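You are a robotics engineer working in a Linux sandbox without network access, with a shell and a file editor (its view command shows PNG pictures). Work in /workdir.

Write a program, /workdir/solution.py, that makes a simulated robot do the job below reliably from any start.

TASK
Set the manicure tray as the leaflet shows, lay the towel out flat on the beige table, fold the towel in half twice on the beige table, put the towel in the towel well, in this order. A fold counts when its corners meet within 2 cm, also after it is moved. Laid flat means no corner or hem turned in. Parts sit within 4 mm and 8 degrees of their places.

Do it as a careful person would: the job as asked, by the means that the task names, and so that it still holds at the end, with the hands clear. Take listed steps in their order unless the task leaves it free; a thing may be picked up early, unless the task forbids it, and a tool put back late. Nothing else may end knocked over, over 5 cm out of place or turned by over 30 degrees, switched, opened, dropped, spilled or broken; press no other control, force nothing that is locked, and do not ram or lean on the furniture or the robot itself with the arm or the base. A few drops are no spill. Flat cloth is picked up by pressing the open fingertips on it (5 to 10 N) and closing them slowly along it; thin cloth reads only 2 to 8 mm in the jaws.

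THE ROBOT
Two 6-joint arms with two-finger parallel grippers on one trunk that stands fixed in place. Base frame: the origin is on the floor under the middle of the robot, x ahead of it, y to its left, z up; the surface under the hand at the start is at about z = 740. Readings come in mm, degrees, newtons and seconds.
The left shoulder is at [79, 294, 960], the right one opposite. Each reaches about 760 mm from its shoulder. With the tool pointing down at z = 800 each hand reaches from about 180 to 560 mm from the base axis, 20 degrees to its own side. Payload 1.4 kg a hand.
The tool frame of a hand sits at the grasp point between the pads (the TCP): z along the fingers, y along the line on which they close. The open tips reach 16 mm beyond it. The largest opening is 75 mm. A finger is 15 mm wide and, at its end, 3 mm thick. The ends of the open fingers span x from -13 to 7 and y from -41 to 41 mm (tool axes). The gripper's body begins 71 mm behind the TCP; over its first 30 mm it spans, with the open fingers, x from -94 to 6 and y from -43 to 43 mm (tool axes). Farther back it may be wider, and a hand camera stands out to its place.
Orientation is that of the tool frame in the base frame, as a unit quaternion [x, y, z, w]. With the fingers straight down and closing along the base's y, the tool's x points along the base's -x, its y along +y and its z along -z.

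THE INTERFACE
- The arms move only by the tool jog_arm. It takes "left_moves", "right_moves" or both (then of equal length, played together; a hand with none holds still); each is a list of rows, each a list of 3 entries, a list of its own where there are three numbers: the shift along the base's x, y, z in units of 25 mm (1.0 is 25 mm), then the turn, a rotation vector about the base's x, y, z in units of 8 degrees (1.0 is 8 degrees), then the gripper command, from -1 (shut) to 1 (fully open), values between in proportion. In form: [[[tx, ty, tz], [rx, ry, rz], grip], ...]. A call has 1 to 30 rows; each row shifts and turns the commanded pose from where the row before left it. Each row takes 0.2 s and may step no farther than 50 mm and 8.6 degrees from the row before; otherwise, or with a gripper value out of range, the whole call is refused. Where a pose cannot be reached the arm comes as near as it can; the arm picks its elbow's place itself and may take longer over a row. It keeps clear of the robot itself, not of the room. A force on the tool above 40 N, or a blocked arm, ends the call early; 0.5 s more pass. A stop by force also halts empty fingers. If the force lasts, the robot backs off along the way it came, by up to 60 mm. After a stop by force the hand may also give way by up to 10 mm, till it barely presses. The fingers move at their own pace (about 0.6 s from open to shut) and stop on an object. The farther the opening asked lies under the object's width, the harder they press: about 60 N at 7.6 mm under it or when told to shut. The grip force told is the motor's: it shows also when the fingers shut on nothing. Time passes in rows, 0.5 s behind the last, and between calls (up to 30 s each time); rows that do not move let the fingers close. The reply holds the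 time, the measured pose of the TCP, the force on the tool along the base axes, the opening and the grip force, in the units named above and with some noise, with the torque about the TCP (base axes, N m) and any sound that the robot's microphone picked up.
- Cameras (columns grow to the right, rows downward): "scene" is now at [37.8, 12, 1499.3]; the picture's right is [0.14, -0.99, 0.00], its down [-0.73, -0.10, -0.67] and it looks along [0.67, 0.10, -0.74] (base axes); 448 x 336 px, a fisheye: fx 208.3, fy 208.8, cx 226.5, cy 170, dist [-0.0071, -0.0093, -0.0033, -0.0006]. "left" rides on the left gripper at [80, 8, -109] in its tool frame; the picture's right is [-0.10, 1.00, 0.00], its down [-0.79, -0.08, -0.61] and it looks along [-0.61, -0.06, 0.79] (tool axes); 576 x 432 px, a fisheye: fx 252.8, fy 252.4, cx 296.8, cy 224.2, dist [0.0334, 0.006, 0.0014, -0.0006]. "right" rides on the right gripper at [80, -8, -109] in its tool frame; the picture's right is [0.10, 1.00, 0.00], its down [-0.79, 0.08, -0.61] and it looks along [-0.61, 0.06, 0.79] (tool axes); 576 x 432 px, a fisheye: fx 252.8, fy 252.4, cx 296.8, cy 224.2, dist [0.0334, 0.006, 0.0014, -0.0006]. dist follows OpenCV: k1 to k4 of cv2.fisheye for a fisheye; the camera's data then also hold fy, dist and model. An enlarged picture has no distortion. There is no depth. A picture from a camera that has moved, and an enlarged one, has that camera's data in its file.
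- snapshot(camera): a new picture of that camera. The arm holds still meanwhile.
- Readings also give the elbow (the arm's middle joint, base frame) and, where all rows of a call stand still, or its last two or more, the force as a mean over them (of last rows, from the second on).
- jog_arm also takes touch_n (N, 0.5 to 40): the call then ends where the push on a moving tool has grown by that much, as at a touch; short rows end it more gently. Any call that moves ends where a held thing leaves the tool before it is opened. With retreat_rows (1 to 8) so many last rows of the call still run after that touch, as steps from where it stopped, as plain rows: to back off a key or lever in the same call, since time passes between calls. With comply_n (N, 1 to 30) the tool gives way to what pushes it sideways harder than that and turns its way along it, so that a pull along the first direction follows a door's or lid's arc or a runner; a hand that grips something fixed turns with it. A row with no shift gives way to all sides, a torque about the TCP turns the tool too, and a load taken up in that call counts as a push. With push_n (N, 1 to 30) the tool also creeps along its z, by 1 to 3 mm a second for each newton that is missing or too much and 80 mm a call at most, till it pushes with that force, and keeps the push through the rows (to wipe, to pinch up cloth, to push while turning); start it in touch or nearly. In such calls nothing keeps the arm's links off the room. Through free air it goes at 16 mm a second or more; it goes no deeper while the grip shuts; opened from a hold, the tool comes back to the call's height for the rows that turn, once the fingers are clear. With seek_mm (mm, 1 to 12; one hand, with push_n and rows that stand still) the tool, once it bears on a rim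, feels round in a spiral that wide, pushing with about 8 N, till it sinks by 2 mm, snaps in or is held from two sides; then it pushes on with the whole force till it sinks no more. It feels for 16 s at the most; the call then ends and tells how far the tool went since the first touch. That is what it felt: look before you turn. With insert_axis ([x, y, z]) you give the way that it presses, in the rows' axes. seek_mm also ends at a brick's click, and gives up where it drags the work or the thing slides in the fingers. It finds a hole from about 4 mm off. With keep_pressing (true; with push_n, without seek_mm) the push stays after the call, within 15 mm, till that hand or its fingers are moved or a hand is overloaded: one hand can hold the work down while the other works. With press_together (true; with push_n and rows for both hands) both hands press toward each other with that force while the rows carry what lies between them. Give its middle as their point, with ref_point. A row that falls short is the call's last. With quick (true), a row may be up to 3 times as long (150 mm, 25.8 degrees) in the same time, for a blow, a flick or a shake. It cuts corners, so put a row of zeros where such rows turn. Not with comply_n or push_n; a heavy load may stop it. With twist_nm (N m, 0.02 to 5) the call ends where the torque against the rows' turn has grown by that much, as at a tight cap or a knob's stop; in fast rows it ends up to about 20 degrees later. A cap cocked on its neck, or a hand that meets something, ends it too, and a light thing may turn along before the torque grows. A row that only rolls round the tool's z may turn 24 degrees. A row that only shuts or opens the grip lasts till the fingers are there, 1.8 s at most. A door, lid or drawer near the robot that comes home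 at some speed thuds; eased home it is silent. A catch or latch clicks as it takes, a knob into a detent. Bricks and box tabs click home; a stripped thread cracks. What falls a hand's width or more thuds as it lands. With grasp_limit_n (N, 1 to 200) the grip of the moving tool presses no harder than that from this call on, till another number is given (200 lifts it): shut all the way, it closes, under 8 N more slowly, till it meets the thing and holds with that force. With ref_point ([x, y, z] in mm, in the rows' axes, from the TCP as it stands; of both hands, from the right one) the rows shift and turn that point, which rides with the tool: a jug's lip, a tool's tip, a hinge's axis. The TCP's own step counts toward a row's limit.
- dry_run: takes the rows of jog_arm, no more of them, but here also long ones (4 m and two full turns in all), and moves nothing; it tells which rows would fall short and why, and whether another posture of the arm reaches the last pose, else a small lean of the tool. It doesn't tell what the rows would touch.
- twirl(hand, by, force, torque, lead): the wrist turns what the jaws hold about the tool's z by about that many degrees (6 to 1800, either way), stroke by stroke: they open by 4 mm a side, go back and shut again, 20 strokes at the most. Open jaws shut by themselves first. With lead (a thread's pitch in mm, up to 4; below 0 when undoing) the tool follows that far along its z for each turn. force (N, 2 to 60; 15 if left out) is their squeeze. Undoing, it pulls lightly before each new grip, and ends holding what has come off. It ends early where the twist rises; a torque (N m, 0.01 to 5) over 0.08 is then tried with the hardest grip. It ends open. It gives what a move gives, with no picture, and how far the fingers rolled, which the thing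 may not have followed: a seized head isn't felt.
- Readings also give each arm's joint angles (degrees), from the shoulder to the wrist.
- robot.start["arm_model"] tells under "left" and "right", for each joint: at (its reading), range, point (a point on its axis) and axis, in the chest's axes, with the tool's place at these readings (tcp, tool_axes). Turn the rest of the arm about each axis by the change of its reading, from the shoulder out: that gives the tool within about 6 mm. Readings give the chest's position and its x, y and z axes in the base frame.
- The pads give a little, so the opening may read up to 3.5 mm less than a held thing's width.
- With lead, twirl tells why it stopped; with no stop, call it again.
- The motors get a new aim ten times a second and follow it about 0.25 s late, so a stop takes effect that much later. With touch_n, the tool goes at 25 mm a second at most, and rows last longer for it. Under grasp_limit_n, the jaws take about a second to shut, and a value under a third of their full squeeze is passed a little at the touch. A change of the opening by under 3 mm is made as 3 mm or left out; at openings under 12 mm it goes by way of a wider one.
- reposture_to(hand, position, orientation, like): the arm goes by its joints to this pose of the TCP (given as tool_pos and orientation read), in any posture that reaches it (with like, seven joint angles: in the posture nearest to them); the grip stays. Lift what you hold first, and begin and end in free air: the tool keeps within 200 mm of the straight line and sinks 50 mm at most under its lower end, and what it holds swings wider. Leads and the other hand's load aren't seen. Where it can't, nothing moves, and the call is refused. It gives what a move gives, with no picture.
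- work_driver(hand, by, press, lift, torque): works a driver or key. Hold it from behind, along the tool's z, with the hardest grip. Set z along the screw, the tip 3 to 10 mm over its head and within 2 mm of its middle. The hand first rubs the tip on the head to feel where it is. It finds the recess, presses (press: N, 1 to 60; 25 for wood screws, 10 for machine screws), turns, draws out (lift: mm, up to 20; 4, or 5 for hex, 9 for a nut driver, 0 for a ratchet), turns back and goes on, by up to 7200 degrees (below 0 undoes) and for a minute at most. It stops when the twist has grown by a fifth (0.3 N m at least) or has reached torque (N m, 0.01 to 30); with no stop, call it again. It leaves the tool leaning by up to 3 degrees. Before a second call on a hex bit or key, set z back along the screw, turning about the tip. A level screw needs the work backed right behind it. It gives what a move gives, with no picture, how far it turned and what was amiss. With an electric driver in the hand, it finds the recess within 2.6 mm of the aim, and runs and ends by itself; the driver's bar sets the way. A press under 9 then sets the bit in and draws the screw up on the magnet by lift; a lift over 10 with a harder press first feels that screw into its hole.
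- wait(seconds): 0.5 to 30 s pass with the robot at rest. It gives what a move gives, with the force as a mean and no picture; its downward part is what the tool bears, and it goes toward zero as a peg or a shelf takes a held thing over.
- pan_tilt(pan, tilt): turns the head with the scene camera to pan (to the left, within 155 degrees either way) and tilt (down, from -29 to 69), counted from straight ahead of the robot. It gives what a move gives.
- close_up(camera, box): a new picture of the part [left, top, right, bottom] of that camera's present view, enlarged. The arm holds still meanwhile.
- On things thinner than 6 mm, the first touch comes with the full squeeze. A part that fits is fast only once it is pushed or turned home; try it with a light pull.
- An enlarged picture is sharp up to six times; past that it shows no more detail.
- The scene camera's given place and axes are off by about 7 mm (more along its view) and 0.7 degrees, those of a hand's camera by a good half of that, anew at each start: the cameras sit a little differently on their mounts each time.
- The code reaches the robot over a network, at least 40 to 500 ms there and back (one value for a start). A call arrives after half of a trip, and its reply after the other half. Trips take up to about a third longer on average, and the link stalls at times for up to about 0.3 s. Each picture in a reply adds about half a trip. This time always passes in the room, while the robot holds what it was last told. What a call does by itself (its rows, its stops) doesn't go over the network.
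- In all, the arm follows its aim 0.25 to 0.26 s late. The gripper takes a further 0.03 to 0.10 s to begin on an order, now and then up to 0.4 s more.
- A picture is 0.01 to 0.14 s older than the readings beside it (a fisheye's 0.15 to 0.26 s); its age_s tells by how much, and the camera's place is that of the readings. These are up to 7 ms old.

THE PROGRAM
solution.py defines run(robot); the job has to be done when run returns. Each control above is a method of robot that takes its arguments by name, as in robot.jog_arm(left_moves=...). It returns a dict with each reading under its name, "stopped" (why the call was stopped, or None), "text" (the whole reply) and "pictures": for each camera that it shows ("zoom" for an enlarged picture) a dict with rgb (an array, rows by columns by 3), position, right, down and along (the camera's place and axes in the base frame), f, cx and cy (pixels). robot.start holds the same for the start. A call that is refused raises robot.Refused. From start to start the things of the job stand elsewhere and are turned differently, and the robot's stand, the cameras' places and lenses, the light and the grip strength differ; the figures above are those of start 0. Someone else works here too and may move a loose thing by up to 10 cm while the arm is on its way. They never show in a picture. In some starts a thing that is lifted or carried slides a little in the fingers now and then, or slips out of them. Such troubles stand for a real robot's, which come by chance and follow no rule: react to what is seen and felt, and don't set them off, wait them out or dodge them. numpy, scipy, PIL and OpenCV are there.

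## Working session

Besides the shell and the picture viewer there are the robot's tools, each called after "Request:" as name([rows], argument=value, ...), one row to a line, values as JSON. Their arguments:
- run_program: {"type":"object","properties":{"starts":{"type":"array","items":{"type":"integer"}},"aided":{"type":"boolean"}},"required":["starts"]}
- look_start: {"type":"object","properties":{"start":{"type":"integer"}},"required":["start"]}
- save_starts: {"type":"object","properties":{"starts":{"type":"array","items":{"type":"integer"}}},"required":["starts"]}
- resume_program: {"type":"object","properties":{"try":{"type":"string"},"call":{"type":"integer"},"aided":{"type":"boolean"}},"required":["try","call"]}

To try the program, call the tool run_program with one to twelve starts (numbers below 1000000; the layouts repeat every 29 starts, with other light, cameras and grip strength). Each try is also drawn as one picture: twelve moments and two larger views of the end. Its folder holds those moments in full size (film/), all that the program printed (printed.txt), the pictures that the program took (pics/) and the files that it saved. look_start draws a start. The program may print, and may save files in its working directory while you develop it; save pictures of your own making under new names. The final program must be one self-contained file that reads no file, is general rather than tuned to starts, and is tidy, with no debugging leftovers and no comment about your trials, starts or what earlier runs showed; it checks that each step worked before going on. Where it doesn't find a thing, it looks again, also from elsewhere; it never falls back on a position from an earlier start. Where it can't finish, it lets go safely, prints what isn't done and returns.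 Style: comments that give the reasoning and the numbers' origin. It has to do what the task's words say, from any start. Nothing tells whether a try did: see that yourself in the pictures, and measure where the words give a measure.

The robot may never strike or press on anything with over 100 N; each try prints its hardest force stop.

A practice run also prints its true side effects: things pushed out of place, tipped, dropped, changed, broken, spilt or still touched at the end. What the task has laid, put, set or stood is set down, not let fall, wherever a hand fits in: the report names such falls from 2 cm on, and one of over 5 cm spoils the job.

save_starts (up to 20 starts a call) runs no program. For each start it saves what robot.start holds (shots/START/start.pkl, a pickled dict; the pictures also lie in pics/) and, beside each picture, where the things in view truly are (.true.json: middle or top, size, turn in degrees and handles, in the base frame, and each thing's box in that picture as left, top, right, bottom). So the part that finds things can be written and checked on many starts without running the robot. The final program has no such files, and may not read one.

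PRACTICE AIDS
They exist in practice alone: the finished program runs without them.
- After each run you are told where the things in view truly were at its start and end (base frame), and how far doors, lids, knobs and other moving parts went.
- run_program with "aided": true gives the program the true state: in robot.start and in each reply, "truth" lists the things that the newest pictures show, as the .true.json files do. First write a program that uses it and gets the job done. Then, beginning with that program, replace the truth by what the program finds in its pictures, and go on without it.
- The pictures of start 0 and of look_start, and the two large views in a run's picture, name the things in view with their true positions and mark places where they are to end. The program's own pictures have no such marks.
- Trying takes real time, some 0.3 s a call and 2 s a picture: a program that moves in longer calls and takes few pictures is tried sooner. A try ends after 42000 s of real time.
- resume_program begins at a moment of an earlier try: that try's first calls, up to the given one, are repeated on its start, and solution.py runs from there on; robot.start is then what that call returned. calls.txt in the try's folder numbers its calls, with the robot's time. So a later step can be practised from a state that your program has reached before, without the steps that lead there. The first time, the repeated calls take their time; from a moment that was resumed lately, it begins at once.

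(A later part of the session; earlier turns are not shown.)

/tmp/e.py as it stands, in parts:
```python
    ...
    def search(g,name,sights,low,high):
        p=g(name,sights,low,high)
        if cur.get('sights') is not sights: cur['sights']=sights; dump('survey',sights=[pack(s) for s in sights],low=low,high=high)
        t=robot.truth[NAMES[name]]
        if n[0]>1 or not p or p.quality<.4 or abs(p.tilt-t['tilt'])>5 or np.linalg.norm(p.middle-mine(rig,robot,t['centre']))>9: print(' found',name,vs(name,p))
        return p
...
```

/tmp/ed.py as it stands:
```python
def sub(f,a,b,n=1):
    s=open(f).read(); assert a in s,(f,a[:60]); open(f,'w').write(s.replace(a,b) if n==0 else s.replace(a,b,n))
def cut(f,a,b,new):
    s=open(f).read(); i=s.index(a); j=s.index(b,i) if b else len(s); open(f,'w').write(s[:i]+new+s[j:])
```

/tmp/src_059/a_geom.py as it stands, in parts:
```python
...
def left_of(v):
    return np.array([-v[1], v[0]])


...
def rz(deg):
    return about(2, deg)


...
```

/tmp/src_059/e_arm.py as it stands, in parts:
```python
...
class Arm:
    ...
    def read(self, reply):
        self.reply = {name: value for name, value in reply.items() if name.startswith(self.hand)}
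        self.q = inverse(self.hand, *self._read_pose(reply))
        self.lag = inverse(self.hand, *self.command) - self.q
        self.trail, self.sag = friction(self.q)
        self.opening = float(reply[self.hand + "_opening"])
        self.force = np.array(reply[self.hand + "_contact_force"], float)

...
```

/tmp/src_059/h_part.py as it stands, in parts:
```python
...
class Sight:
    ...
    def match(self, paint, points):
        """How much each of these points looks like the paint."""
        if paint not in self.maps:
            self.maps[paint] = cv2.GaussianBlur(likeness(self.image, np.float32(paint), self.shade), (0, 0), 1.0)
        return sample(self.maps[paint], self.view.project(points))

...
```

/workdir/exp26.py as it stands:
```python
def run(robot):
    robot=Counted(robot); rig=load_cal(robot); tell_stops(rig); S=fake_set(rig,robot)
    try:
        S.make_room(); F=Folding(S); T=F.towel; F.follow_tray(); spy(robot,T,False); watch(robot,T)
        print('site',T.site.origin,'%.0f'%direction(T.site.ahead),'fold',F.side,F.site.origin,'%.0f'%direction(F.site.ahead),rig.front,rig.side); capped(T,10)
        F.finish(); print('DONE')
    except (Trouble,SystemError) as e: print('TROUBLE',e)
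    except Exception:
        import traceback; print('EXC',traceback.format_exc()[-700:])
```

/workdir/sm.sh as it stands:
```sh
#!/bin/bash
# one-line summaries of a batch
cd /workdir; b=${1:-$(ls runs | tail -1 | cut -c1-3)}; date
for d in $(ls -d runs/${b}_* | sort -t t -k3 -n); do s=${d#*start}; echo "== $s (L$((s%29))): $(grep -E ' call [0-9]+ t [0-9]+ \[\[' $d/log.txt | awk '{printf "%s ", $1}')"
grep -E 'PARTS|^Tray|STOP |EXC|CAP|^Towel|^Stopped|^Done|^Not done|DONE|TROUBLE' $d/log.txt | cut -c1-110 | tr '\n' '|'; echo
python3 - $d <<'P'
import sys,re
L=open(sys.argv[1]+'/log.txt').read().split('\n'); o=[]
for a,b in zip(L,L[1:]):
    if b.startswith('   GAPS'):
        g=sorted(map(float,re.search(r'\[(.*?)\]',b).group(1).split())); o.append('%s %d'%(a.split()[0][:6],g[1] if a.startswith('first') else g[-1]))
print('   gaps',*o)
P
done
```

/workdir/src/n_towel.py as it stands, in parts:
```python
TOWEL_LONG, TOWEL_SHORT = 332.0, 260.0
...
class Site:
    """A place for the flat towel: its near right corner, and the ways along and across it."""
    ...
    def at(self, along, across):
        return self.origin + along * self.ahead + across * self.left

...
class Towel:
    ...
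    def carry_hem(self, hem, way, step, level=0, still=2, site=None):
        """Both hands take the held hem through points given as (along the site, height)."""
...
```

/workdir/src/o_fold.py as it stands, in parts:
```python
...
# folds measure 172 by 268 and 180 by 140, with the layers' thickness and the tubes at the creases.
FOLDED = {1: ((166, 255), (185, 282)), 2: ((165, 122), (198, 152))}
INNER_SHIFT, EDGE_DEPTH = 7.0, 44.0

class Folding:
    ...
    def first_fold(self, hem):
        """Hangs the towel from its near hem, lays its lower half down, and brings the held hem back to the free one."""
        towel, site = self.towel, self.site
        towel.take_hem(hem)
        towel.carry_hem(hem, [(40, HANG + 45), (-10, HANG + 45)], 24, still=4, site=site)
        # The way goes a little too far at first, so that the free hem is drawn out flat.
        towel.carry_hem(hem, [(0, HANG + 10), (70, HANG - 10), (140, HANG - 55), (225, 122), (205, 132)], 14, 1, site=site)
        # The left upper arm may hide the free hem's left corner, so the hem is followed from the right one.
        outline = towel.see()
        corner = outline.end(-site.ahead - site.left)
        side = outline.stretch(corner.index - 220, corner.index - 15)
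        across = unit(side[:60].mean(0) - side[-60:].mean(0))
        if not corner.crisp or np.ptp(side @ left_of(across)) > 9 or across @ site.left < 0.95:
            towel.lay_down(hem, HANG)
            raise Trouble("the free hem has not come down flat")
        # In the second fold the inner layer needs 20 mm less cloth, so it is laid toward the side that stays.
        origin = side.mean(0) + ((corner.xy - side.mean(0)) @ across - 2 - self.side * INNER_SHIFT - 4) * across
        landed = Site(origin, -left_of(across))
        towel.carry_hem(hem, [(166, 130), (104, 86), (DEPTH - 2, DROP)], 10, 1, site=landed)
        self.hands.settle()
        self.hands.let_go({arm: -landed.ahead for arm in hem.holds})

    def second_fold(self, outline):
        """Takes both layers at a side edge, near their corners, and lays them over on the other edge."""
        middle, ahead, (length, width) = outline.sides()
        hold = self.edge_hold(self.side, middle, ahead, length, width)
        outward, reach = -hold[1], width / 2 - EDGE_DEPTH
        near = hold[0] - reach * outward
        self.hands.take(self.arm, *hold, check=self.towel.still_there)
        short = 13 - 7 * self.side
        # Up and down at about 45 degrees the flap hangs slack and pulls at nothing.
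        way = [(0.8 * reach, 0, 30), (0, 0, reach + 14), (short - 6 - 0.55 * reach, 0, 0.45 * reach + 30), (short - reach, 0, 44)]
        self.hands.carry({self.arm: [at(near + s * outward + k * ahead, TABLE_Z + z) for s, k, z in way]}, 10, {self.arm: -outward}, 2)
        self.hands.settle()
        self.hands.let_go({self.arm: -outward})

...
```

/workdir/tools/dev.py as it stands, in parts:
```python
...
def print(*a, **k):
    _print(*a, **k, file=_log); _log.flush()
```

```bash
cd /workdir; cat > /tmp/e2.py <<'E'
exec(open('/tmp/ed.py').read())
cut('src/o_fold.py','        # In the second fold the inner layer needs','        towel.carry_hem(hem, [(166, 130)','''        # The hands aim 4 mm too far apart, to keep the hem taut, and a pinch takes 2 mm less of the corner than it aims to.
        lower = Site(side.mean(0) + ((corner.xy - side.mean(0)) @ across - 6) * across, -left_of(across))
        # In the second fold the inner layer needs 25 mm less cloth, so its hem is laid 10 mm toward the side that
        # stays. Cloth does not shear, so it is turned about the crease for that; else it would spring round when let go.
        crease, turn = lower.at(200, TOWEL_SHORT / 2), rz(self.side * INNER_TURN)[:2, :2]
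        landed = Site(crease + turn @ (lower.origin - crease), turn @ lower.ahead)
''')
sub('src/o_fold.py','INNER_SHIFT, EDGE_DEPTH = 7.0, 44.0','INNER_TURN, EDGE_DEPTH = 2.7, 44.0')
sub('src/o_fold.py','short = 13 - 7 * self.side','short = 11.5 - 3.5 * self.side')
sub('src/o_fold.py','(185, 282)','(185, 285)')
E
python /tmp/e2.py; ./b.sh exp26.py; ls runs/*/cal.pkl | wc -l; ls runs/*/cal.pkl | sed 's/.*start//; s/\/.*//' | sort -n | uniq | tr '\n' ' '
```

```text
29
0 1 2 3 4 5 6 7 8 9 10 11 12 13 14 15 16 17 18 19 20 21 22 23 24 25 26 27 28 
```

Request:
run_program(starts=[0,1,4,5,6,12,16,19,21,23,26,28], aided=true)

```text
start 0: the program ran to its end; ended at 326 s after 163 calls; force stops 0; side effects: none; picture: runs/061_start0/film.png
truly, at the start (base frame, mm): manicure tray middle [425.0, 16.0, 752.0], turned -89.0 degrees; hand lotion bottle middle [605.0, -326.0, 768.0], turned -117.0 degrees; cleanser bottle middle [430.0, -504.0, 782.0], turned 74.0 degrees; shine block middle [542.0, -382.0, 782.0], turned 152.0 degrees; salon file middle [522.0, -215.0, 805.0], turned -90.0 degrees; soaking cup middle [308.0, -430.0, 761.0], turned -95.0 degrees; cuticle cream jar middle [244.0, -225.0, 766.0], turned -176.0 degrees; dappen pot middle [470.0, -406.0, 758.0], turned 161.0 degrees; cuticle pusher middle [375.0, -295.0, 806.0], turned -90.0 degrees; towel middle [410.0, 228.0, 764.0], its own corners [[500.0, 294.0, 744.0], [417.0, 238.0, 743.0], [254.0, 177.0, 750.0], [454.0, 303.0, 762.0]], 28% lying open; beige table top [627.0, -390.0, 740.0], turned -90.0 degrees; towel well top [363.0, 15.0, 746.0], turned -89.0 degrees; manicure board middle [410.0, -255.0, 754.0], turned -90.0 degrees
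truly, at the end (base frame, mm): manicure tray middle [425.0, 16.0, 752.0], turned -89.0 degrees; hand lotion bottle middle [605.0, -326.0, 768.0], turned -117.0 degrees; cleanser bottle middle [430.0, -504.0, 782.0], turned 74.0 degrees; shine block middle [542.0, -382.0, 782.0], turned 152.0 degrees; salon file middle [522.0, -215.0, 805.0], turned -90.0 degrees; soaking cup middle [308.0, -430.0, 761.0], turned -95.0 degrees; cuticle cream jar middle [244.0, -225.0, 766.0], turned -176.0 degrees; dappen pot middle [470.0, -406.0, 758.0], turned 161.0 degrees; cuticle pusher middle [375.0, -295.0, 806.0], turned -90.0 degrees; towel middle [372.0, 10.0, 759.0], its own corners [[319.0, -68.0, 753.0], [308.0, -79.0, 758.0], [321.0, -72.0, 769.0], [324.0, -73.0, 750.0]], 28% lying open; beige table top [627.0, -390.0, 740.0], turned -90.0 degrees; towel well top [363.0, 15.0, 746.0], turned -89.0 degrees

start 1: the program ran to its end; ended at 337 s after 159 calls; force stops 0; side effects: none; picture: runs/061_start1/film.png
truly, at the start (base frame, mm): manicure tray middle [385.0, -49.0, 752.0], turned -91.0 degrees; hand lotion bottle middle [468.0, -427.0, 758.0], turned 4.0 degrees; cleanser bottle middle [348.0, -471.0, 782.0], turned -127.0 degrees; shine block middle [304.0, -408.0, 782.0], turned -79.0 degrees; salon file middle [524.0, -246.0, 805.0], turned -88.0 degrees; soaking cup middle [529.0, -316.0, 769.0], turned 127.0 degrees; cuticle cream jar middle [515.0, -491.0, 762.0], turned 22.0 degrees; dappen pot middle [458.0, -296.0, 766.0], turned -3.0 degrees; cuticle pusher middle [379.0, -332.0, 806.0], turned -88.0 degrees; towel middle [475.0, 195.0, 764.0], its own corners [[572.0, 256.0, 744.0], [485.0, 208.0, 743.0], [319.0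, 156.0, 749.0], [517.0, 267.0, 763.0]], 25% lying open; beige table top [627.0, -440.0, 740.0], turned -90.0 degrees; towel well top [324.0, -47.0, 746.0], turned -91.0 degrees; manicure board middle [413.0, -290.0, 754.0], turned -88.0 degrees
truly, at the end (base frame, mm): manicure tray middle [385.0, -49.0, 752.0], turned -91.0 degrees; hand lotion bottle middle [468.0, -427.0, 758.0], turned 4.0 degrees; cleanser bottle middle [348.0, -471.0, 782.0], turned -127.0 degrees; shine block middle [304.0, -408.0, 782.0], turned -79.0 degrees; salon file middle [524.0, -246.0, 805.0], turned -88.0 degrees; soaking cup middle [529.0, -316.0, 769.0], turned 127.0 degrees; cuticle cream jar middle [515.0, -491.0, 762.0], turned 22.0 degrees; dappen pot middle [458.0, -296.0, 766.0], turned -3.0 degrees; cuticle pusher middle [379.0, -332.0, 806.0], turned -88.0 degrees; towel middle [325.0, -50.0, 758.0], its own corners [[251.0, -117.0, 755.0], [257.0, -129.0, 767.0], [263.0, -116.0, 767.0], [262.0, -118.0, 749.0]], 28% lying open; beige table top [627.0, -440.0, 740.0], turned -90.0 degrees; towel well top [324.0, -47.0, 746.0], turned -91.0 degrees

start 4: the program ran to its end; ended at 349 s after 164 calls; force stops 0; side effects: none; picture: runs/061_start4/film.png
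truly, at the start (base frame, mm): manicure tray middle [420.0, 2.0, 752.0], turned 10.0 degrees; hand lotion bottle middle [451.0, -221.0, 797.0], turned -139.0 degrees; cleanser bottle middle [594.0, -242.0, 782.0], turned 164.0 degrees; shine block middle [661.0, -406.0, 782.0], turned 22.0 degrees; salon file middle [523.0, -215.0, 805.0], turned -90.0 degrees; soaking cup middle [275.0, -407.0, 761.0], turned 89.0 degrees; cuticle cream jar middle [233.0, -214.0, 762.0], turned 139.0 degrees; dappen pot middle [445.0, -460.0, 758.0], turned -32.0 degrees; cuticle pusher middle [375.0, -295.0, 806.0], turned -90.0 degrees; towel middle [439.0, 218.0, 766.0], its own corners [[526.0, 285.0, 743.0], [445.0, 223.0, 743.0], [290.0, 164.0, 743.0], [474.0, 290.0, 749.0]], 25% lying open; beige table top [627.0, -390.0, 740.0], turned -90.0 degrees; towel well top [431.0, -59.0, 746.0], turned 10.0 degrees; manicure board middle [410.0, -255.0, 754.0], turned -90.0 degrees
truly, at the end (base frame, mm): manicure tray middle [420.0, 2.0, 752.0], turned 10.0 degrees; hand lotion bottle middle [451.0, -221.0, 797.0], turned -139.0 degrees; cleanser bottle middle [594.0, -242.0, 782.0], turned 164.0 degrees; shine block middle [661.0, -406.0, 782.0], turned 22.0 degrees; salon file middle [523.0, -215.0, 805.0], turned -90.0 degrees; soaking cup middle [275.0, -407.0, 761.0], turned 89.0 degrees; cuticle cream jar middle [233.0, -214.0, 762.0], turned 139.0 degrees; dappen pot middle [445.0, -460.0, 758.0], turned -32.0 degrees; cuticle pusher middle [375.0, -295.0, 806.0], turned -90.0 degrees; towel middle [431.0, -69.0, 758.0], its own corners [[352.0, -9.0, 754.0], [346.0, -6.0, 761.0], [347.0, -24.0, 772.0], [350.0, -16.0, 749.0]], 27% lying open; beige table top [627.0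, -390.0, 740.0], turned -90.0 degrees; towel well top [431.0, -59.0, 746.0], turned 10.0 degrees

start 5: the program ran to its end; ended at 334 s after 177 calls; force stops 0; side effects: none; picture: runs/061_start5/film.png
truly, at the start (base frame, mm): manicure tray middle [424.0, -66.0, 752.0], turned 158.0 degrees; hand lotion bottle middle [599.0, -324.0, 789.0], turned -165.0 degrees; cleanser bottle middle [351.0, -320.0, 790.0], turned 54.0 degrees; shine block middle [454.0, -308.0, 790.0], turned 57.0 degrees; salon file middle [505.0, -312.0, 805.0], turned -90.0 degrees; soaking cup middle [295.0, -590.0, 761.0], turned 169.0 degrees; cuticle cream jar middle [403.0, -465.0, 760.0], turned 0.0 degrees; dappen pot middle [583.0, -477.0, 758.0], turned -157.0 degrees; cuticle pusher middle [357.0, -392.0, 806.0], turned -90.0 degrees; towel middle [467.0, 153.0, 764.0], its own corners [[565.0, 207.0, 745.0], [471.0, 163.0, 743.0], [314.0, 137.0, 744.0], [520.0, 223.0, 757.0]], 25% lying open; beige table top [627.0, -490.0, 740.0], turned -90.0 degrees; towel well top [447.0, -9.0, 746.0], turned 158.0 degrees; manicure board middle [392.0, -352.0, 754.0], turned -90.0 degrees
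truly, at the end (base frame, mm): manicure tray middle [422.0, -87.0, 752.0], turned 156.0 degrees; hand lotion bottle middle [599.0, -324.0, 789.0], turned -165.0 degrees; cleanser bottle middle [351.0, -320.0, 790.0], turned 54.0 degrees; shine block middle [454.0, -308.0, 790.0], turned 57.0 degrees; salon file middle [505.0, -312.0, 805.0], turned -90.0 degrees; soaking cup middle [295.0, -590.0, 761.0], turned 169.0 degrees; cuticle cream jar middle [403.0, -465.0, 760.0], turned 0.0 degrees; dappen pot middle [583.0, -477.0, 758.0], turned -157.0 degrees; cuticle pusher middle [357.0, -392.0, 806.0], turned -90.0 degrees; towel middle [446.0, -35.0, 759.0], its own corners [[343.0, -61.0, 757.0], [354.0, -55.0, 754.0], [360.0, -54.0, 749.0], [345.0, -46.0, 764.0]], 28% lying open; beige table top [627.0, -490.0, 740.0], turned -90.0 degrees; towel well top [447.0, -31.0, 746.0], turned 156.0 degrees

start 6: the program ran to its end; ended at 751 s after 313 calls; force stops 0; side effects: none; picture: runs/061_start6/film.png
truly, at the start (base frame, mm): manicure tray middle [431.0, 30.0, 752.0], turned 102.0 degrees; hand lotion bottle middle [304.0, -271.0, 797.0], turned 25.0 degrees; cleanser bottle middle [562.0, -380.0, 782.0], turned -133.0 degrees; shine block middle [380.0, -383.0, 782.0], turned 25.0 degrees; salon file middle [523.0, -215.0, 805.0], turned -90.0 degrees; soaking cup middle [451.0, -374.0, 761.0], turned -165.0 degrees; cuticle cream jar middle [233.0, -209.0, 762.0], turned 113.0 degrees; dappen pot middle [447.0, -245.0, 766.0], turned -103.0 degrees; cuticle pusher middle [375.0, -295.0, 806.0], turned -90.0 degrees; towel middle [398.0, 211.0, 764.0], its own corners [[484.0, 286.0, 744.0], [406.0, 224.0, 743.0],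 [254.0, 142.0, 747.0], [420.0, 285.0, 755.0]], 23% lying open; beige table top [628.0, -390.0, 740.0], turned -90.0 degrees; towel well top [492.0, 42.0, 746.0], turned 102.0 degrees; manicure board middle [410.0, -255.0, 754.0], turned -90.0 degrees
truly, at the end (base frame, mm): manicure tray middle [437.0, 3.0, 752.0], turned 100.0 degrees; hand lotion bottle middle [304.0, -271.0, 797.0], turned 25.0 degrees; cleanser bottle middle [562.0, -380.0, 782.0], turned -133.0 degrees; shine block middle [380.0, -383.0, 782.0], turned 25.0 degrees; salon file middle [523.0, -215.0, 805.0], turned -90.0 degrees; soaking cup middle [451.0, -374.0, 761.0], turned -165.0 degrees; cuticle cream jar middle [233.0, -209.0, 762.0], turned 113.0 degrees; dappen pot middle [447.0, -245.0, 766.0], turned -103.0 degrees; cuticle pusher middle [375.0, -295.0, 806.0], turned -90.0 degrees; towel middle [341.0, 310.0, 752.0], its own corners [[304.0, 508.0, 743.0], [437.0, 403.0, 743.0], [272.0, 174.0, 743.0], [456.0, 214.0, 748.0]], 51% lying open; beige table top [628.0, -390.0, 740.0], turned -90.0 degrees; towel well top [499.0, 14.0, 746.0], turned 100.0 degrees

start 12: the program ran to its end; ended at 353 s after 173 calls; force stops 0; side effects: none; picture: runs/061_start12/film.png
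truly, at the start (base frame, mm): manicure tray middle [358.0, -25.0, 752.0], turned -49.0 degrees; hand lotion bottle middle [441.0, -368.0, 797.0], turned -141.0 degrees; cleanser bottle middle [263.0, -489.0, 782.0], turned -69.0 degrees; shine block middle [486.0, -509.0, 782.0], turned 91.0 degrees; salon file middle [473.0, -265.0, 805.0], turned -90.0 degrees; soaking cup middle [255.0, -272.0, 769.0], turned 70.0 degrees; cuticle cream jar middle [293.0, -423.0, 762.0], turned -64.0 degrees; dappen pot middle [537.0, -410.0, 758.0], turned -161.0 degrees; cuticle pusher middle [325.0, -345.0, 806.0], turned -90.0 degrees; towel middle [441.0, 224.0, 764.0], its own corners [[523.0, 302.0, 744.0], [449.0, 236.0, 743.0], [291.0, 167.0, 749.0], [479.0, 302.0, 768.0]], 26% lying open; beige table top [577.0, -440.0, 740.0], turned -90.0 degrees; towel well top [312.0, -66.0, 746.0], turned -49.0 degrees; manicure board middle [360.0, -305.0, 754.0], turned -90.0 degrees
truly, at the end (base frame, mm): manicure tray middle [359.0, -32.0, 752.0], turned -47.0 degrees; hand lotion bottle middle [441.0, -368.0, 797.0], turned -141.0 degrees; cleanser bottle middle [263.0, -489.0, 782.0], turned -69.0 degrees; shine block middle [486.0, -509.0, 782.0], turned 91.0 degrees; salon file middle [473.0, -265.0, 805.0], turned -90.0 degrees; soaking cup middle [255.0, -272.0, 769.0], turned 70.0 degrees; cuticle cream jar middle [293.0, -423.0, 762.0], turned -64.0 degrees; dappen pot middle [537.0, -410.0, 758.0], turned -161.0 degrees; cuticle pusher middle [325.0, -345.0, 806.0], turned -90.0 degrees; towel middle [310.0, -77.0, 758.0], its own corners [[300.0, 19.0, 753.0], [292.0, 28.0, 759.0], [284.0, 11.0, 771.0], [294.0, 19.0, 749.0]], 28% lying open; beige table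 top [577.0, -440.0, 740.0], turned -90.0 degrees; towel well top [314.0, -74.0, 746.0], turned -47.0 degrees

start 16: the program ran to its end; ended at 351 s after 162 calls; force stops 0; side effects: none; picture: runs/061_start16/film.png
truly, at the start (base frame, mm): manicure tray middle [414.0, -6.0, 752.0], turned -79.0 degrees; hand lotion bottle middle [270.0, -291.0, 797.0], turned 104.0 degrees; cleanser bottle middle [592.0, -247.0, 755.0], turned -90.0 degrees; shine block middle [439.0, -470.0, 782.0], turned 2.0 degrees; salon file middle [512.0, -210.0, 805.0], turned -90.0 degrees; soaking cup middle [504.0, -409.0, 761.0], turned 66.0 degrees; cuticle cream jar middle [289.0, -209.0, 770.0], turned -90.0 degrees; dappen pot middle [585.0, -328.0, 758.0], turned -136.0 degrees; cuticle pusher middle [365.0, -291.0, 806.0], turned -90.0 degrees; towel middle [384.0, 307.0, 763.0], its own corners [[495.0, 340.0, 745.0], [401.0, 313.0, 743.0], [221.0, 313.0, 751.0], [448.0, 366.0, 752.0]], 28% lying open; beige table top [627.0, -390.0, 740.0], turned -90.0 degrees; towel well top [353.0, -18.0, 746.0], turned -79.0 degrees; manicure board middle [400.0, -251.0, 754.0], turned -90.0 degrees
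truly, at the end (base frame, mm): manicure tray middle [414.0, -6.0, 752.0], turned -79.0 degrees; hand lotion bottle middle [270.0, -291.0, 797.0], turned 104.0 degrees; cleanser bottle middle [592.0, -247.0, 755.0], turned -90.0 degrees; shine block middle [439.0, -470.0, 782.0], turned 2.0 degrees; salon file middle [512.0, -210.0, 805.0], turned -90.0 degrees; soaking cup middle [504.0, -409.0, 761.0], turned 66.0 degrees; cuticle cream jar middle [289.0, -209.0, 770.0], turned -90.0 degrees; dappen pot middle [585.0, -328.0, 758.0], turned -136.0 degrees; cuticle pusher middle [365.0, -291.0, 806.0], turned -90.0 degrees; towel middle [362.0, -18.0, 758.0], its own corners [[312.0, -104.0, 752.0], [311.0, -111.0, 764.0], [317.0, -92.0, 772.0], [329.0, -110.0, 749.0]], 27% lying open; beige table top [627.0, -390.0, 740.0], turned -90.0 degrees; towel well top [353.0, -18.0, 746.0], turned -79.0 degrees

start 19: the program ran to its end; ended at 397 s after 160 calls; force stops 0; side effects: none; picture: runs/061_start19/film.png
truly, at the start (base frame, mm): manicure tray middle [430.0, -27.0, 752.0], turned -97.0 degrees; hand lotion bottle middle [353.0, -473.0, 789.0], turned -71.0 degrees; cleanser bottle middle [503.0, -442.0, 782.0], turned 173.0 degrees; shine block middle [339.0, -259.0, 790.0], turned 156.0 degrees; salon file middle [523.0, -215.0, 805.0], turned -90.0 degrees; soaking cup middle [265.0, -266.0, 769.0], turned -77.0 degrees; cuticle cream jar middle [468.0, -218.0, 770.0], turned -88.0 degrees; dappen pot middle [557.0, -302.0, 766.0], turned -144.0 degrees; cuticle pusher middle [375.0, -295.0, 806.0], turned -90.0 degrees; towel middle [460.0, 303.0, 762.0], its own corners [[560.0, 357.0, 744.0], [469.0, 311.0, 743.0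], [300.0, 265.0, 758.0], [513.0, 375.0, 754.0]], 29% lying open; beige table top [627.0, -390.0, 740.0], turned -90.0 degrees; towel well top [368.0, -19.0, 746.0], turned -97.0 degrees; manicure board middle [410.0, -255.0, 754.0], turned -90.0 degrees
truly, at the end (base frame, mm): manicure tray middle [430.0, -27.0, 752.0], turned -97.0 degrees; hand lotion bottle middle [353.0, -473.0, 789.0], turned -71.0 degrees; cleanser bottle middle [503.0, -442.0, 782.0], turned 173.0 degrees; shine block middle [339.0, -259.0, 790.0], turned 156.0 degrees; salon file middle [523.0, -215.0, 805.0], turned -90.0 degrees; soaking cup middle [265.0, -266.0, 769.0], turned -77.0 degrees; cuticle cream jar middle [468.0, -218.0, 770.0], turned -88.0 degrees; dappen pot middle [557.0, -302.0, 766.0], turned -144.0 degrees; cuticle pusher middle [375.0, -295.0, 806.0], turned -90.0 degrees; towel middle [371.0, -26.0, 758.0], its own corners [[428.0, -113.0, 761.0], [420.0, -114.0, 754.0], [413.0, -115.0, 749.0], [407.0, -113.0, 771.0]], 28% lying open; beige table top [627.0, -390.0, 740.0], turned -90.0 degrees; towel well top [368.0, -19.0, 746.0], turned -97.0 degrees

start 21: the program ran to its end; ended at 371 s after 185 calls; force stops 0; side effects: none; picture: runs/061_start21/film.png
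truly, at the start (base frame, mm): manicure tray middle [425.0, 67.0, 752.0], turned 172.0 degrees; hand lotion bottle middle [600.0, -325.0, 789.0], turned 86.0 degrees; cleanser bottle middle [436.0, -225.0, 790.0], turned 47.0 degrees; shine block middle [486.0, -198.0, 790.0], turned 84.0 degrees; salon file middle [518.0, -210.0, 805.0], turned -90.0 degrees; soaking cup middle [272.0, -392.0, 761.0], turned 17.0 degrees; cuticle cream jar middle [524.0, -438.0, 762.0], turned 9.0 degrees; dappen pot middle [311.0, -295.0, 766.0], turned -130.0 degrees; cuticle pusher middle [370.0, -289.0, 806.0], turned -90.0 degrees; towel middle [467.0, 304.0, 763.0], its own corners [[572.0, 350.0, 745.0], [476.0, 313.0, 743.0], [305.0, 295.0, 750.0], [524.0, 372.0, 749.0]], 28% lying open; beige table top [628.0, -390.0, 740.0], turned -90.0 degrees; towel well top [434.0, 128.0, 746.0], turned 172.0 degrees; manicure board middle [405.0, -250.0, 754.0], turned -90.0 degrees
truly, at the end (base frame, mm): manicure tray middle [422.0, 35.0, 752.0], turned 172.0 degrees; hand lotion bottle middle [600.0, -325.0, 789.0], turned 86.0 degrees; cleanser bottle middle [436.0, -225.0, 790.0], turned 47.0 degrees; shine block middle [486.0, -198.0, 790.0], turned 84.0 degrees; salon file middle [518.0, -210.0, 805.0], turned -90.0 degrees; soaking cup middle [272.0, -392.0, 761.0], turned 17.0 degrees; cuticle cream jar middle [524.0, -438.0, 762.0], turned 9.0 degrees; dappen pot middle [311.0, -295.0, 766.0], turned -130.0 degrees; cuticle pusher middle [370.0, -289.0, 806.0], turned -90.0 degrees; towel middle [426.0, 98.0, 759.0], its own corners [[342.0, 32.0, 761.0], [335.0, 57.0, 754.0], [338.0, 56.0, 749.0], [342.0, 55.0, 769.0]], 28% lying open; beige table top [628.0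, -390.0, 740.0], turned -90.0 degrees; towel well top [431.0, 96.0, 746.0], turned 172.0 degrees

start 23: the program ran to its end; ended at 612 s after 685 calls; force stops 0; side effects: none; picture: runs/061_start23/film.png
truly, at the start (base frame, mm): manicure tray middle [447.0, -110.0, 752.0], turned 94.0 degrees; hand lotion bottle middle [472.0, -544.0, 789.0], turned 45.0 degrees; cleanser bottle middle [474.0, -248.0, 767.0], turned 3.0 degrees; shine block middle [595.0, -433.0, 782.0], turned 70.0 degrees; salon file middle [523.0, -316.0, 805.0], turned -90.0 degrees; soaking cup middle [398.0, -305.0, 769.0], turned -140.0 degrees; cuticle cream jar middle [321.0, -356.0, 770.0], turned -57.0 degrees; dappen pot middle [405.0, -472.0, 758.0], turned -9.0 degrees; cuticle pusher middle [375.0, -395.0, 806.0], turned -90.0 degrees; towel middle [467.0, 146.0, 762.0], its own corners [[543.0, 227.0, 744.0], [473.0, 155.0, 743.0], [320.0, 69.0, 748.0], [493.0, 229.0, 750.0]], 30% lying open; beige table top [627.0, -490.0, 740.0], turned -90.0 degrees; towel well top [509.0, -106.0, 746.0], turned 94.0 degrees; manicure board middle [410.0, -355.0, 754.0], turned -90.0 degrees
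truly, at the end (base frame, mm): manicure tray middle [447.0, -110.0, 752.0], turned 94.0 degrees; hand lotion bottle middle [472.0, -544.0, 789.0], turned 45.0 degrees; cleanser bottle middle [474.0, -248.0, 767.0], turned 3.0 degrees; shine block middle [595.0, -433.0, 782.0], turned 70.0 degrees; salon file middle [523.0, -316.0, 805.0], turned -90.0 degrees; soaking cup middle [398.0, -305.0, 769.0], turned -140.0 degrees; cuticle cream jar middle [321.0, -356.0, 770.0], turned -57.0 degrees; dappen pot middle [405.0, -472.0, 758.0], turned -9.0 degrees; cuticle pusher middle [375.0, -395.0, 806.0], turned -90.0 degrees; towel middle [439.0, 166.0, 743.0], its own corners [[270.0, 287.0, 745.0], [271.0, 36.0, 743.0], [604.0, 38.0, 747.0], [605.0, 295.0, 749.0]], 100% lying open; beige table top [627.0, -490.0, 740.0], turned -90.0 degrees; towel well top [509.0, -106.0, 746.0], turned 94.0 degrees

start 26: the program ran to its end; ended at 387 s after 156 calls; force stops 0; side effects: none; picture: runs/061_start26/film.png
truly, at the start (base frame, mm): manicure tray middle [434.0, -7.0, 752.0], turned -80.0 degrees; hand lotion bottle middle [588.0, -310.0, 789.0], turned -178.0 degrees; cleanser bottle middle [239.0, -229.0, 782.0], turned -165.0 degrees; shine block middle [476.0, -379.0, 782.0], turned 127.0 degrees; salon file middle [523.0, -215.0, 805.0], turned -90.0 degrees; soaking cup middle [357.0, -506.0, 761.0], turned 7.0 degrees; cuticle cream jar middle [609.0, -484.0, 762.0], turned -92.0 degrees; dappen pot middle [365.0, -249.0, 766.0], turned 33.0 degrees; cuticle pusher middle [375.0, -295.0, 806.0], turned -90.0 degrees; towel middle [428.0, 185.0, 763.0], its own corners [[524.0, 246.0, 744.0], [437.0, 194.0, 743.0], [268.0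, 146.0, 753.0], [479.0, 257.0, 765.0]], 28% lying open; beige table top [627.0, -390.0, 740.0], turned -90.0 degrees; towel well top [373.0, -17.0, 746.0], turned -80.0 degrees; manicure board middle [410.0, -255.0, 754.0], turned -90.0 degrees
truly, at the end (base frame, mm): manicure tray middle [434.0, -7.0, 752.0], turned -80.0 degrees; hand lotion bottle middle [588.0, -310.0, 789.0], turned -178.0 degrees; cleanser bottle middle [239.0, -229.0, 782.0], turned -165.0 degrees; shine block middle [476.0, -379.0, 782.0], turned 127.0 degrees; salon file middle [523.0, -215.0, 805.0], turned -90.0 degrees; soaking cup middle [357.0, -506.0, 761.0], turned 7.0 degrees; cuticle cream jar middle [609.0, -484.0, 762.0], turned -92.0 degrees; dappen pot middle [365.0, -249.0, 766.0], turned 33.0 degrees; cuticle pusher middle [375.0, -295.0, 806.0], turned -90.0 degrees; towel middle [379.0, -19.0, 758.0], its own corners [[460.0, -87.0, 760.0], [453.0, -86.0, 755.0], [449.0, -86.0, 749.0], [433.0, -93.0, 772.0]], 28% lying open; beige table top [627.0, -390.0, 740.0], turned -90.0 degrees; towel well top [373.0, -17.0, 746.0], turned -80.0 degrees

start 28: the program ran to its end; ended at 696 s after 293 calls; force stops 0; side effects: none; picture: runs/061_start28/film.png
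truly, at the start (base frame, mm): manicure tray middle [366.0, -61.0, 752.0], turned -75.0 degrees; hand lotion bottle middle [495.0, -481.0, 789.0], turned 80.0 degrees; cleanser bottle middle [542.0, -304.0, 782.0], turned -180.0 degrees; shine block middle [533.0, -418.0, 782.0], turned 84.0 degrees; salon file middle [471.0, -257.0, 805.0], turned -90.0 degrees; soaking cup middle [450.0, -409.0, 761.0], turned 78.0 degrees; cuticle cream jar middle [221.0, -294.0, 770.0], turned -29.0 degrees; dappen pot middle [296.0, -450.0, 758.0], turned -134.0 degrees; cuticle pusher middle [324.0, -339.0, 806.0], turned -90.0 degrees; towel middle [373.0, 169.0, 765.0], its own corners [[430.0, 266.0, 743.0], [367.0, 179.0, 743.0], [246.0, 63.0, 752.0], [378.0, 249.0, 757.0]], 27% lying open; beige table top [577.0, -440.0, 740.0], turned -90.0 degrees; towel well top [306.0, -77.0, 746.0], turned -75.0 degrees; manicure board middle [359.0, -298.0, 754.0], turned -90.0 degrees
truly, at the end (base frame, mm): manicure tray middle [367.0, -67.0, 752.0], turned -74.0 degrees; hand lotion bottle middle [495.0, -481.0, 789.0], turned 80.0 degrees; cleanser bottle middle [542.0, -304.0, 782.0], turned -180.0 degrees; shine block middle [533.0, -418.0, 782.0], turned 84.0 degrees; salon file middle [471.0, -257.0, 805.0], turned -90.0 degrees; soaking cup middle [450.0, -409.0, 761.0], turned 78.0 degrees; cuticle cream jar middle [221.0, -294.0, 770.0], turned -29.0 degrees; dappen pot middle [296.0, -450.0, 758.0], turned -134.0 degrees; cuticle pusher middle [324.0, -339.0, 806.0], turned -90.0 degrees; towel middle [478.0, 243.0, 747.0], its own corners [[318.0, 359.0, 744.0], [377.0, 130.0, 743.0], [587.0, 127.0, 760.0], [595.0, 353.0, 763.0]], 77% lying open; towel well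 top [308.0, -84.0, 746.0], turned -74.0 degrees
```

```bash
cd /workdir; ./sm.sh; python tools/gaps.py 061; python tools/comp.py 061
```

```text
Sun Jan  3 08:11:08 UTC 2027
== 0 (L0): None turn_over lay_flat first_fold second_fold put_in_well 
DONE|
   gaps first_ 14 second 21 put_in 17
== 1 (L1): None turn_over lay_flat first_fold second_fold put_in_well 
DONE|
   gaps first_ 26 second 16 put_in 14
== 4 (L4): None turn_over lay_flat first_fold second_fold put_in_well 
DONE|
   gaps first_ 11 second 14 put_in 18
== 5 (L5): None turn_over lay_flat first_fold second_fold put_in_well 
DONE|
   gaps first_ 9 second 19 put_in 18
== 6 (L6): None turn_over draw_corner lay_across lay_across turn_over shift turn_over draw_corner lay_across 
TROUBLE cap|
   gaps
== 12 (L12): None turn_over lay_flat first_fold second_fold put_in_well 
DONE|
   gaps first_ 13 second 17 put_in 19
== 16 (L16): None turn_over lay_flat first_fold second_fold put_in_well 
DONE|
   gaps first_ 24 second 23 put_in 22
== 19 (L19): None turn_over lay_flat first_fold second_fold put_in_well 
DONE|
   gaps first_ 9 second 17 put_in 21
== 21 (L21): None turn_over lay_flat first_fold second_fold put_in_well 
DONE|
   gaps first_ 14 second 22 put_in 26
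== 23 (L23): None turn_over 
Towel: the towel is not in view|Towel: the towel is not in view|Towel: the towel is not in view|Towel: the towel is not in view|Towel: the towel is not in view|Towel: the towel is not in view|Towel: the towel is not in view|Towel: the towel is not in view|Towel: the towel is not in view|Towel: the towel is not in view|Towel: the towel is not in view|Towel: the towel is not in view|Towel: the towel is not in view|Towel: the towel is not in view|Towel: the towel is not in view|Towel: the towel is not in view|Towel: the towel is not in view|Towel: the towel is not in view|Towel: the towel is not in view|Towel: the towel is not in view|Towel: the towel is not in view|Towel: the towel is not in view|Towel: the towel is not in view|Towel: the towel is not in view|Towel: the towel is not in view|Towel: the towel is not in view|Towel: the towel is not in view|Towel: the towel is not in view|Towel: the towel is not in view|Towel: the towel is not in view|Towel: the towel is not in view|Towel: the towel is not in view|Towel: the towel is not in view|Towel: the towel is not in view|Towel: the towel is not in view|Towel: the towel is not in view|Towel: the towel is not in view|Towel: the towel is not in view|Towel: the towel is not in view|Towel: the towel is not in view|Towel: the towel is not in view|Towel: the towel is not in view|Towel: the towel is not in view|TROUBLE the towel would not lie flat and fold|
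   gaps
== 26 (L26): None turn_over lay_flat first_fold second_fold put_in_well 
DONE|
   gaps first_ 9 second 19 put_in 28
== 28 (L28): None turn_over draw_corner lay_across lay_across turn_over shift draw_corner lay_across turn_over 
TROUBLE cap|
   gaps
0 -1 F1 174x274 Ts[5,8] Tm[-6,12] | F2 180x144 Ts[4,7] Tm[-4,21] Bm[1,9] z22 =21 | W 143x173 Ts[5,4] Tm[-4,16] Bm[1,3] z19 =16
1 -1 F1 178x279 Ts[9,13] Tm[-15,22] | F2 185x140 Ts[9,13] Tm[2,7] Bm[16,2] z24 =16 | W 138x178 Ts[0,11] Tm[-11,4] Bm[2,-1] z18 =14
4 -1 F1 174x277 Ts[8,5] Tm[-6,9] | F2 181x149 Ts[2,5] Tm[-1,7] Bm[2,-7] z24 =14 | W 178x140 Ts[2,7] Tm[-3,10] Bm[-3,-8] z23 =18
5 +1 F1 172x272 Ts[3,4] Tm[-4,8] | F2 181x145 Ts[1,5] Tm[-2,19] Bm[-1,5] z21 =18 | W 173x142 Ts[-5,4] Tm[-12,13] Bm[-17,-1] z15 =18
6 -1 
12 -1 F1 176x272 Ts[7,6] Tm[-9,11] | F2 186x145 Ts[5,4] Tm[-1,9] Bm[5,-7] z22 =17 | W 171x139 Ts[4,4] Tm[-8,5] Bm[-2,-13] z22 =18
16 -1 F1 177x283 Ts[10,14] Tm[-14,20] | F2 188x147 Ts[8,14] Tm[6,17] Bm[22,6] z24 =22 | W 141x170 Ts[9,15] Tm[3,18] Bm[20,9] z23 =22
19 +1 F1 174x270 Ts[5,2] Tm[-5,8] | F2 184x142 Ts[2,2] Tm[4,14] Bm[4,-3] z22 =17 | W 144x170 Ts[2,7] Tm[4,15] Bm[1,-6] z22 =21
21 +1 F1 178x269 Ts[-1,-2] Tm[-13,5] | F2 191x145 Ts[-5,-1] Tm[2,19] Bm[9,1] z22 =21 | W 183x145 Ts[-3,-1] Tm[6,24] Bm[4,1] z20 =25
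23 +1 
26 +1 F1 175x269 Ts[1,-2] Tm[-8,5] | F2 182x141 Ts[-1,-3] Tm[-3,7] Bm[0,-12] z24 =19 | W 145x173 Ts[-1,4] Tm[-3,11] Bm[-4,-17] z23 =27
28 -1 
0 -1  | r y83 t30 6.8 pin[40,12] cor[0,9] hold[34,18] land[40,6] | l y77 t30 3.7 pin[41,-15] cor[0,-9] hold[40,-5] land[34,-13]
1 -1  | r y81 t30 3.7 pin[40,9] cor[-1,7] hold[33,19] land[48,-3] | l y-82 t10 4.0 pin[41,-15] cor[2,-20] hold[41,-7] land[32,-20]
4 -1  | r y-269 t30 6.4 pin[41,13] cor[-1,2] hold[36,7] land[42,-2] | l y88 t30 3.6 pin[41,-11] cor[2,-15] hold[41,-11] land[33,-16]
5 +1  | r y88 t30 4.4 pin[42,15] cor[1,11] hold[45,5] land[42,9] | l y-268 t20 4.2 pin[42,-12] cor[3,-14] hold[34,-21] land[38,-14]
12 -1  | r y76 t30 7.3 pin[41,13] cor[5,8] hold[30,20] land[39,9] | l y89 t30 3.9 pin[41,-14] cor[-1,-16] hold[39,-7] land[32,-13]
16 -1  | r y79 t30 3.8 pin[44,11] cor[4,9] hold[33,20] land[47,0] | l y82 t20 4.2 pin[46,-14] cor[4,-14] hold[47,-3] land[37,-17]
19 +1  | r y88 t20 5.9 pin[41,13] cor[1,7] hold[47,3] land[42,5] | l y89 t10 5.0 pin[40,-16] cor[3,-17] hold[30,-23] land[35,-14]
21 +1  | r y77 t38 5.3 pin[42,12] cor[0,3] hold[42,6] land[43,4] | l y-261 t30 4.2 pin[43,-11] cor[9,-21] hold[29,-21] land[42,-16]
26 +1  | r y76 t30 6.1 pin[40,7] cor[-2,6] hold[42,5] land[41,3] | l y-79 t0 4.4 pin[39,-18] cor[9,-19] hold[29,-21] land[37,-17]
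```

```bash
cd /workdir; cat > tools/comp2.py <<'E'
import sys,re,glob,numpy as np
I=lambda a: str(np.round(a).astype(int).tolist()).replace(', ',',')
rows=[]
for d in sorted(sum((glob.glob('/workdir/runs/%s_*'%b) for b in sys.argv[1:]),[]),key=lambda d:(d.split('/')[-1][:3],int(d.split('start')[1]))):
    L=open(d+'/log.txt').read().split('\n'); prev=None; pin={}; let=None
    for l in L:
        if l.startswith('site'): side=int(re.search(r'fold (-?1)',l).group(1))
        m=re.match(r' pinch (\w+) \[ *([\d.-]+) +([\d.-]+) *\].*yaw (-?\d+) tilt (\d+) -> ([\d.]+)',l)
        if m: pin=(np.array([float(m.group(2)),float(m.group(3))]),int(m.group(4)),int(m.group(5)),m.group(6))
        m=re.match(r"  let (\[.*?'\]) (\[\[.*?\]\]) (\[\[.*\]\])",l)
        if m: let=(m.group(1),np.array(eval(m.group(2)),float),np.array(eval(m.group(3)),float))
        m=re.match(r'(\w+) call \d+ t \d+ (\[\[.*?\]\]).*rect \[ *(\d+)\. +(\d+)\.\]',l)
        if not m: continue
        c=np.array(eval(m.group(2)),float)
        if m.group(1)=='second_fold':
            p=prev; o=np.argsort(p[:,1]); R,Lf=o[:2],o[2:]
            bs=c[:,2].argmin() if c[:,2].min()<744 and (c[:,2]<744).sum()==1 else None
            if bs is None: continue
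            ts=[k for k in (R if bs in R else Lf) if k!=bs][0]; bm=[k for k in range(4) if k not in (bs,ts) and (k-bs)%2][0]; tm=6-bs-ts-bm
            out=(p[bs]-p[bm])[:2]; out/=np.linalg.norm(out); ah=np.array([out[1],-out[0]]); ah*=np.sign(ah[0]); A=np.c_[ah,out]
            f=lambda a,b:(a[:2]-b[:2])@A
            print(d.split('/')[-1][1:3],d.split('start')[1],'%+d'%side,'Tm1',I(f(p[tm],p[bm])),'pin',I(f(pin[0],p[bm])),'y%d'%pin[1],pin[3],'Bs moved',I(f(let[2][bs],p[bs])),I(f(c[bs],let[2][bs])),'hold',I(f(let[1][0],let[2][bs])),'at let Tm',I(np.r_[f(let[2][tm],let[1][0]),let[2][tm][2]-740]),'Bm',I(np.r_[f(let[2][bm],let[1][0]),let[2][bm][2]-740]),'land Tm',I(f(c[tm],let[1][0])),'Bm',I(f(c[bm],let[1][0])),m.group(4))
        prev=c
E
python tools/comp2.py 059 060 061
```

```text
59 88 +1 Tm1 [-5,14] pin [65,40] y-7 8.1 Bs moved [-1,-9] [-1,0] hold [71,-39] at let Tm [-73,7,62] Bm [-24,-36,26] land Tm [-68,51] Bm [-66,38] 142
59 95 -1 Tm1 [-13,14] pin [58,42] y0 8.0 Bs moved [0,-5] [-1,-1] hold [62,-48] at let Tm [-56,-8,71] Bm [-28,-11,65] land Tm [-62,51] Bm [-44,46] 137
59 97 -1 Tm1 [-7,17] pin [65,44] y0 8.4 Bs moved [-1,-4] [-1,-1] hold [72,-46] at let Tm [-72,17,66] Bm [-51,-36,46] land Tm [-76,47] Bm [-67,43] 136
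59 100 -1 Tm1 [-9,14] pin [62,43] y0 7.1 Bs moved [-1,-7] [-1,-1] hold [65,-46] at let Tm [-64,17,74] Bm [-43,-29,42] land Tm [-65,54] Bm [-57,41] 145
59 104 -1 Tm1 [-14,18] pin [59,44] y2 7.8 Bs moved [0,-6] [-1,-1] hold [66,-48] at let Tm [-69,20,69] Bm [-49,-24,46] land Tm [-63,50] Bm [-45,42] 138
59 105 -1 Tm1 [-26,16] pin [45,47] y1 7.3 Bs moved [-2,-7] [0,0] hold [51,-44] at let Tm [-63,14,86] Bm [-59,-42,69] land Tm [-72,52] Bm [-64,24] 151
59 107 +1 Tm1 [-4,14] pin [66,44] y0 9.0 Bs moved [0,-8] [-2,1] hold [65,-36] at let Tm [-72,1,74] Bm [-40,-39,38] land Tm [-75,45] Bm [-65,36] 139
59 109 -1 Tm1 [-12,23] pin [59,41] y1 7.2 Bs moved [-1,-7] [-1,-1] hold [70,-42] at let Tm [-67,23,65] Bm [-46,-22,43] land Tm [-67,53] Bm [-48,49] 138
59 110 +1 Tm1 [-6,22] pin [68,41] y0 8.5 Bs moved [-1,-7] [0,0] hold [70,-34] at let Tm [-71,13,56] Bm [-57,9,61] land Tm [-70,39] Bm [-73,23] 147
59 111 +1 Tm1 [-10,12] pin [63,42] y3 8.7 Bs moved [-1,-6] [-1,0] hold [68,-39] at let Tm [-66,13,75] Bm [-43,-31,54] land Tm [-66,52] Bm [-58,41] 137
60 118 -1 Tm1 [-4,11] pin [69,42] y2 10.7 Bs moved [-2,-3] [-1,-1] hold [72,-46] at let Tm [-59,-8,78] Bm [-49,-13,53] land Tm [-69,54] Bm [-59,35] 147
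60 119 -1 Tm1 [-7,14] pin [66,43] y2 8.1 Bs moved [-2,-9] [0,-1] hold [68,-42] at let Tm [-63,12,78] Bm [-50,-33,54] land Tm [-70,48] Bm [-67,33] 145
60 121 -1 Tm1 [1,7] pin [66,43] y3 10.8 Bs moved [-1,-4] [0,0] hold [65,-51] at let Tm [-61,-17,61] Bm [-60,-22,46] land Tm [-64,55] Bm [-67,36] 143
60 123 -1 Tm1 [-4,15] pin [70,42] y1 7.3 Bs moved [0,-6] [-1,0] hold [72,-40] at let Tm [-78,6,61] Bm [-49,-41,39] land Tm [-77,43] Bm [-72,42] 142
60 125 -1 Tm1 [-3,15] pin [69,46] y3 8.8 Bs moved [-2,-9] [-2,0] hold [70,-42] at let Tm [-68,9,78] Bm [-53,-35,53] land Tm [-74,48] Bm [-72,34] 145
60 127 -1 Tm1 [-8,15] pin [66,43] y0 8.4 Bs moved [-1,-5] [-1,-2] hold [73,-41] at let Tm [-69,17,70] Bm [-46,-39,42] land Tm [-72,49] Bm [-65,40] 144
60 128 -1 Tm1 [1,4] pin [69,44] y1 8.2 Bs moved [-2,-7] [0,-1] hold [68,-46] at let Tm [-60,-5,84] Bm [-59,-27,54] land Tm [-69,59] Bm [-71,39] 147
60 130 -1 Tm1 [-8,16] pin [63,44] y0 7.4 Bs moved [-3,-9] [0,-2] hold [68,-39] at let Tm [-64,15,72] Bm [-44,-38,46] land Tm [-68,46] Bm [-61,34] 146
60 137 +1 Tm1 [-2,5] pin [75,41] y-9 8.7 Bs moved [0,-9] [-1,-1] hold [71,-40] at let Tm [-69,6,74] Bm [-40,-41,33] land Tm [-73,60] Bm [-73,45] 146
60 141 -1 Tm1 [-11,19] pin [63,44] y0 12.2 Bs moved [-2,-4] [-1,-1] hold [71,-41] at let Tm [-72,3,69] Bm [-49,-17,63] land Tm [-71,47] Bm [-56,41] 144
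60 143 -1 Tm1 [-4,8] pin [68,45] y1 8.4 Bs moved [-2,-8] [0,-1] hold [66,-42] at let Tm [-64,13,72] Bm [-45,-41,45] land Tm [-70,44] Bm [-67,31] 145
61 0 -1 Tm1 [-6,12] pin [66,46] y3 8.8 Bs moved [-3,-6] [0,-1] hold [68,-37] at let Tm [-61,-2,80] Bm [-49,-39,45] land Tm [-72,57] Bm [-67,44] 144
61 1 -1 Tm1 [-15,22] pin [56,43] y0 7.5 Bs moved [-2,-7] [-1,0] hold [67,-39] at let Tm [-65,16,70] Bm [-43,-23,45] land Tm [-65,46] Bm [-52,41] 140
61 4 -1 Tm1 [-6,9] pin [67,45] y-1 12.0 Bs moved [-1,-5] [-1,-1] hold [68,-41] at let Tm [-60,-24,65] Bm [-52,-29,51] land Tm [-70,47] Bm [-67,33] 149
61 5 +1 Tm1 [-4,8] pin [70,43] y-26 8.6 Bs moved [-1,-9] [0,1] hold [68,-41] at let Tm [-62,-16,68] Bm [-45,-37,37] land Tm [-71,61] Bm [-69,47] 145
61 12 -1 Tm1 [-9,11] pin [63,45] y-1 8.1 Bs moved [-4,-3] [0,0] hold [69,-43] at let Tm [-64,1,81] Bm [-49,-34,48] land Tm [-70,52] Bm [-64,36] 145
61 16 -1 Tm1 [-14,20] pin [58,43] y-5 6.5 Bs moved [-2,-6] [-1,-1] hold [73,-33] at let Tm [-70,13,72] Bm [-44,-24,43] land Tm [-68,49] Bm [-52,39] 147
61 19 +1 Tm1 [-5,8] pin [65,42] y-2 8.1 Bs moved [-1,-10] [-1,1] hold [69,-39] at let Tm [-63,-1,76] Bm [-35,-43,34] land Tm [-66,53] Bm [-66,36] 142
61 21 +1 Tm1 [-13,5] pin [61,40] y-8 8.4 Bs moved [-2,-8] [0,0] hold [71,-44] at let Tm [-72,0,73] Bm [-32,-36,56] land Tm [-69,63] Bm [-62,45] 145
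61 26 +1 Tm1 [-8,5] pin [61,40] y4 8.8 Bs moved [0,-5] [-1,0] hold [65,-46] at let Tm [-69,-18,61] Bm [-44,-37,45] land Tm [-70,53] Bm [-67,34] 141
```

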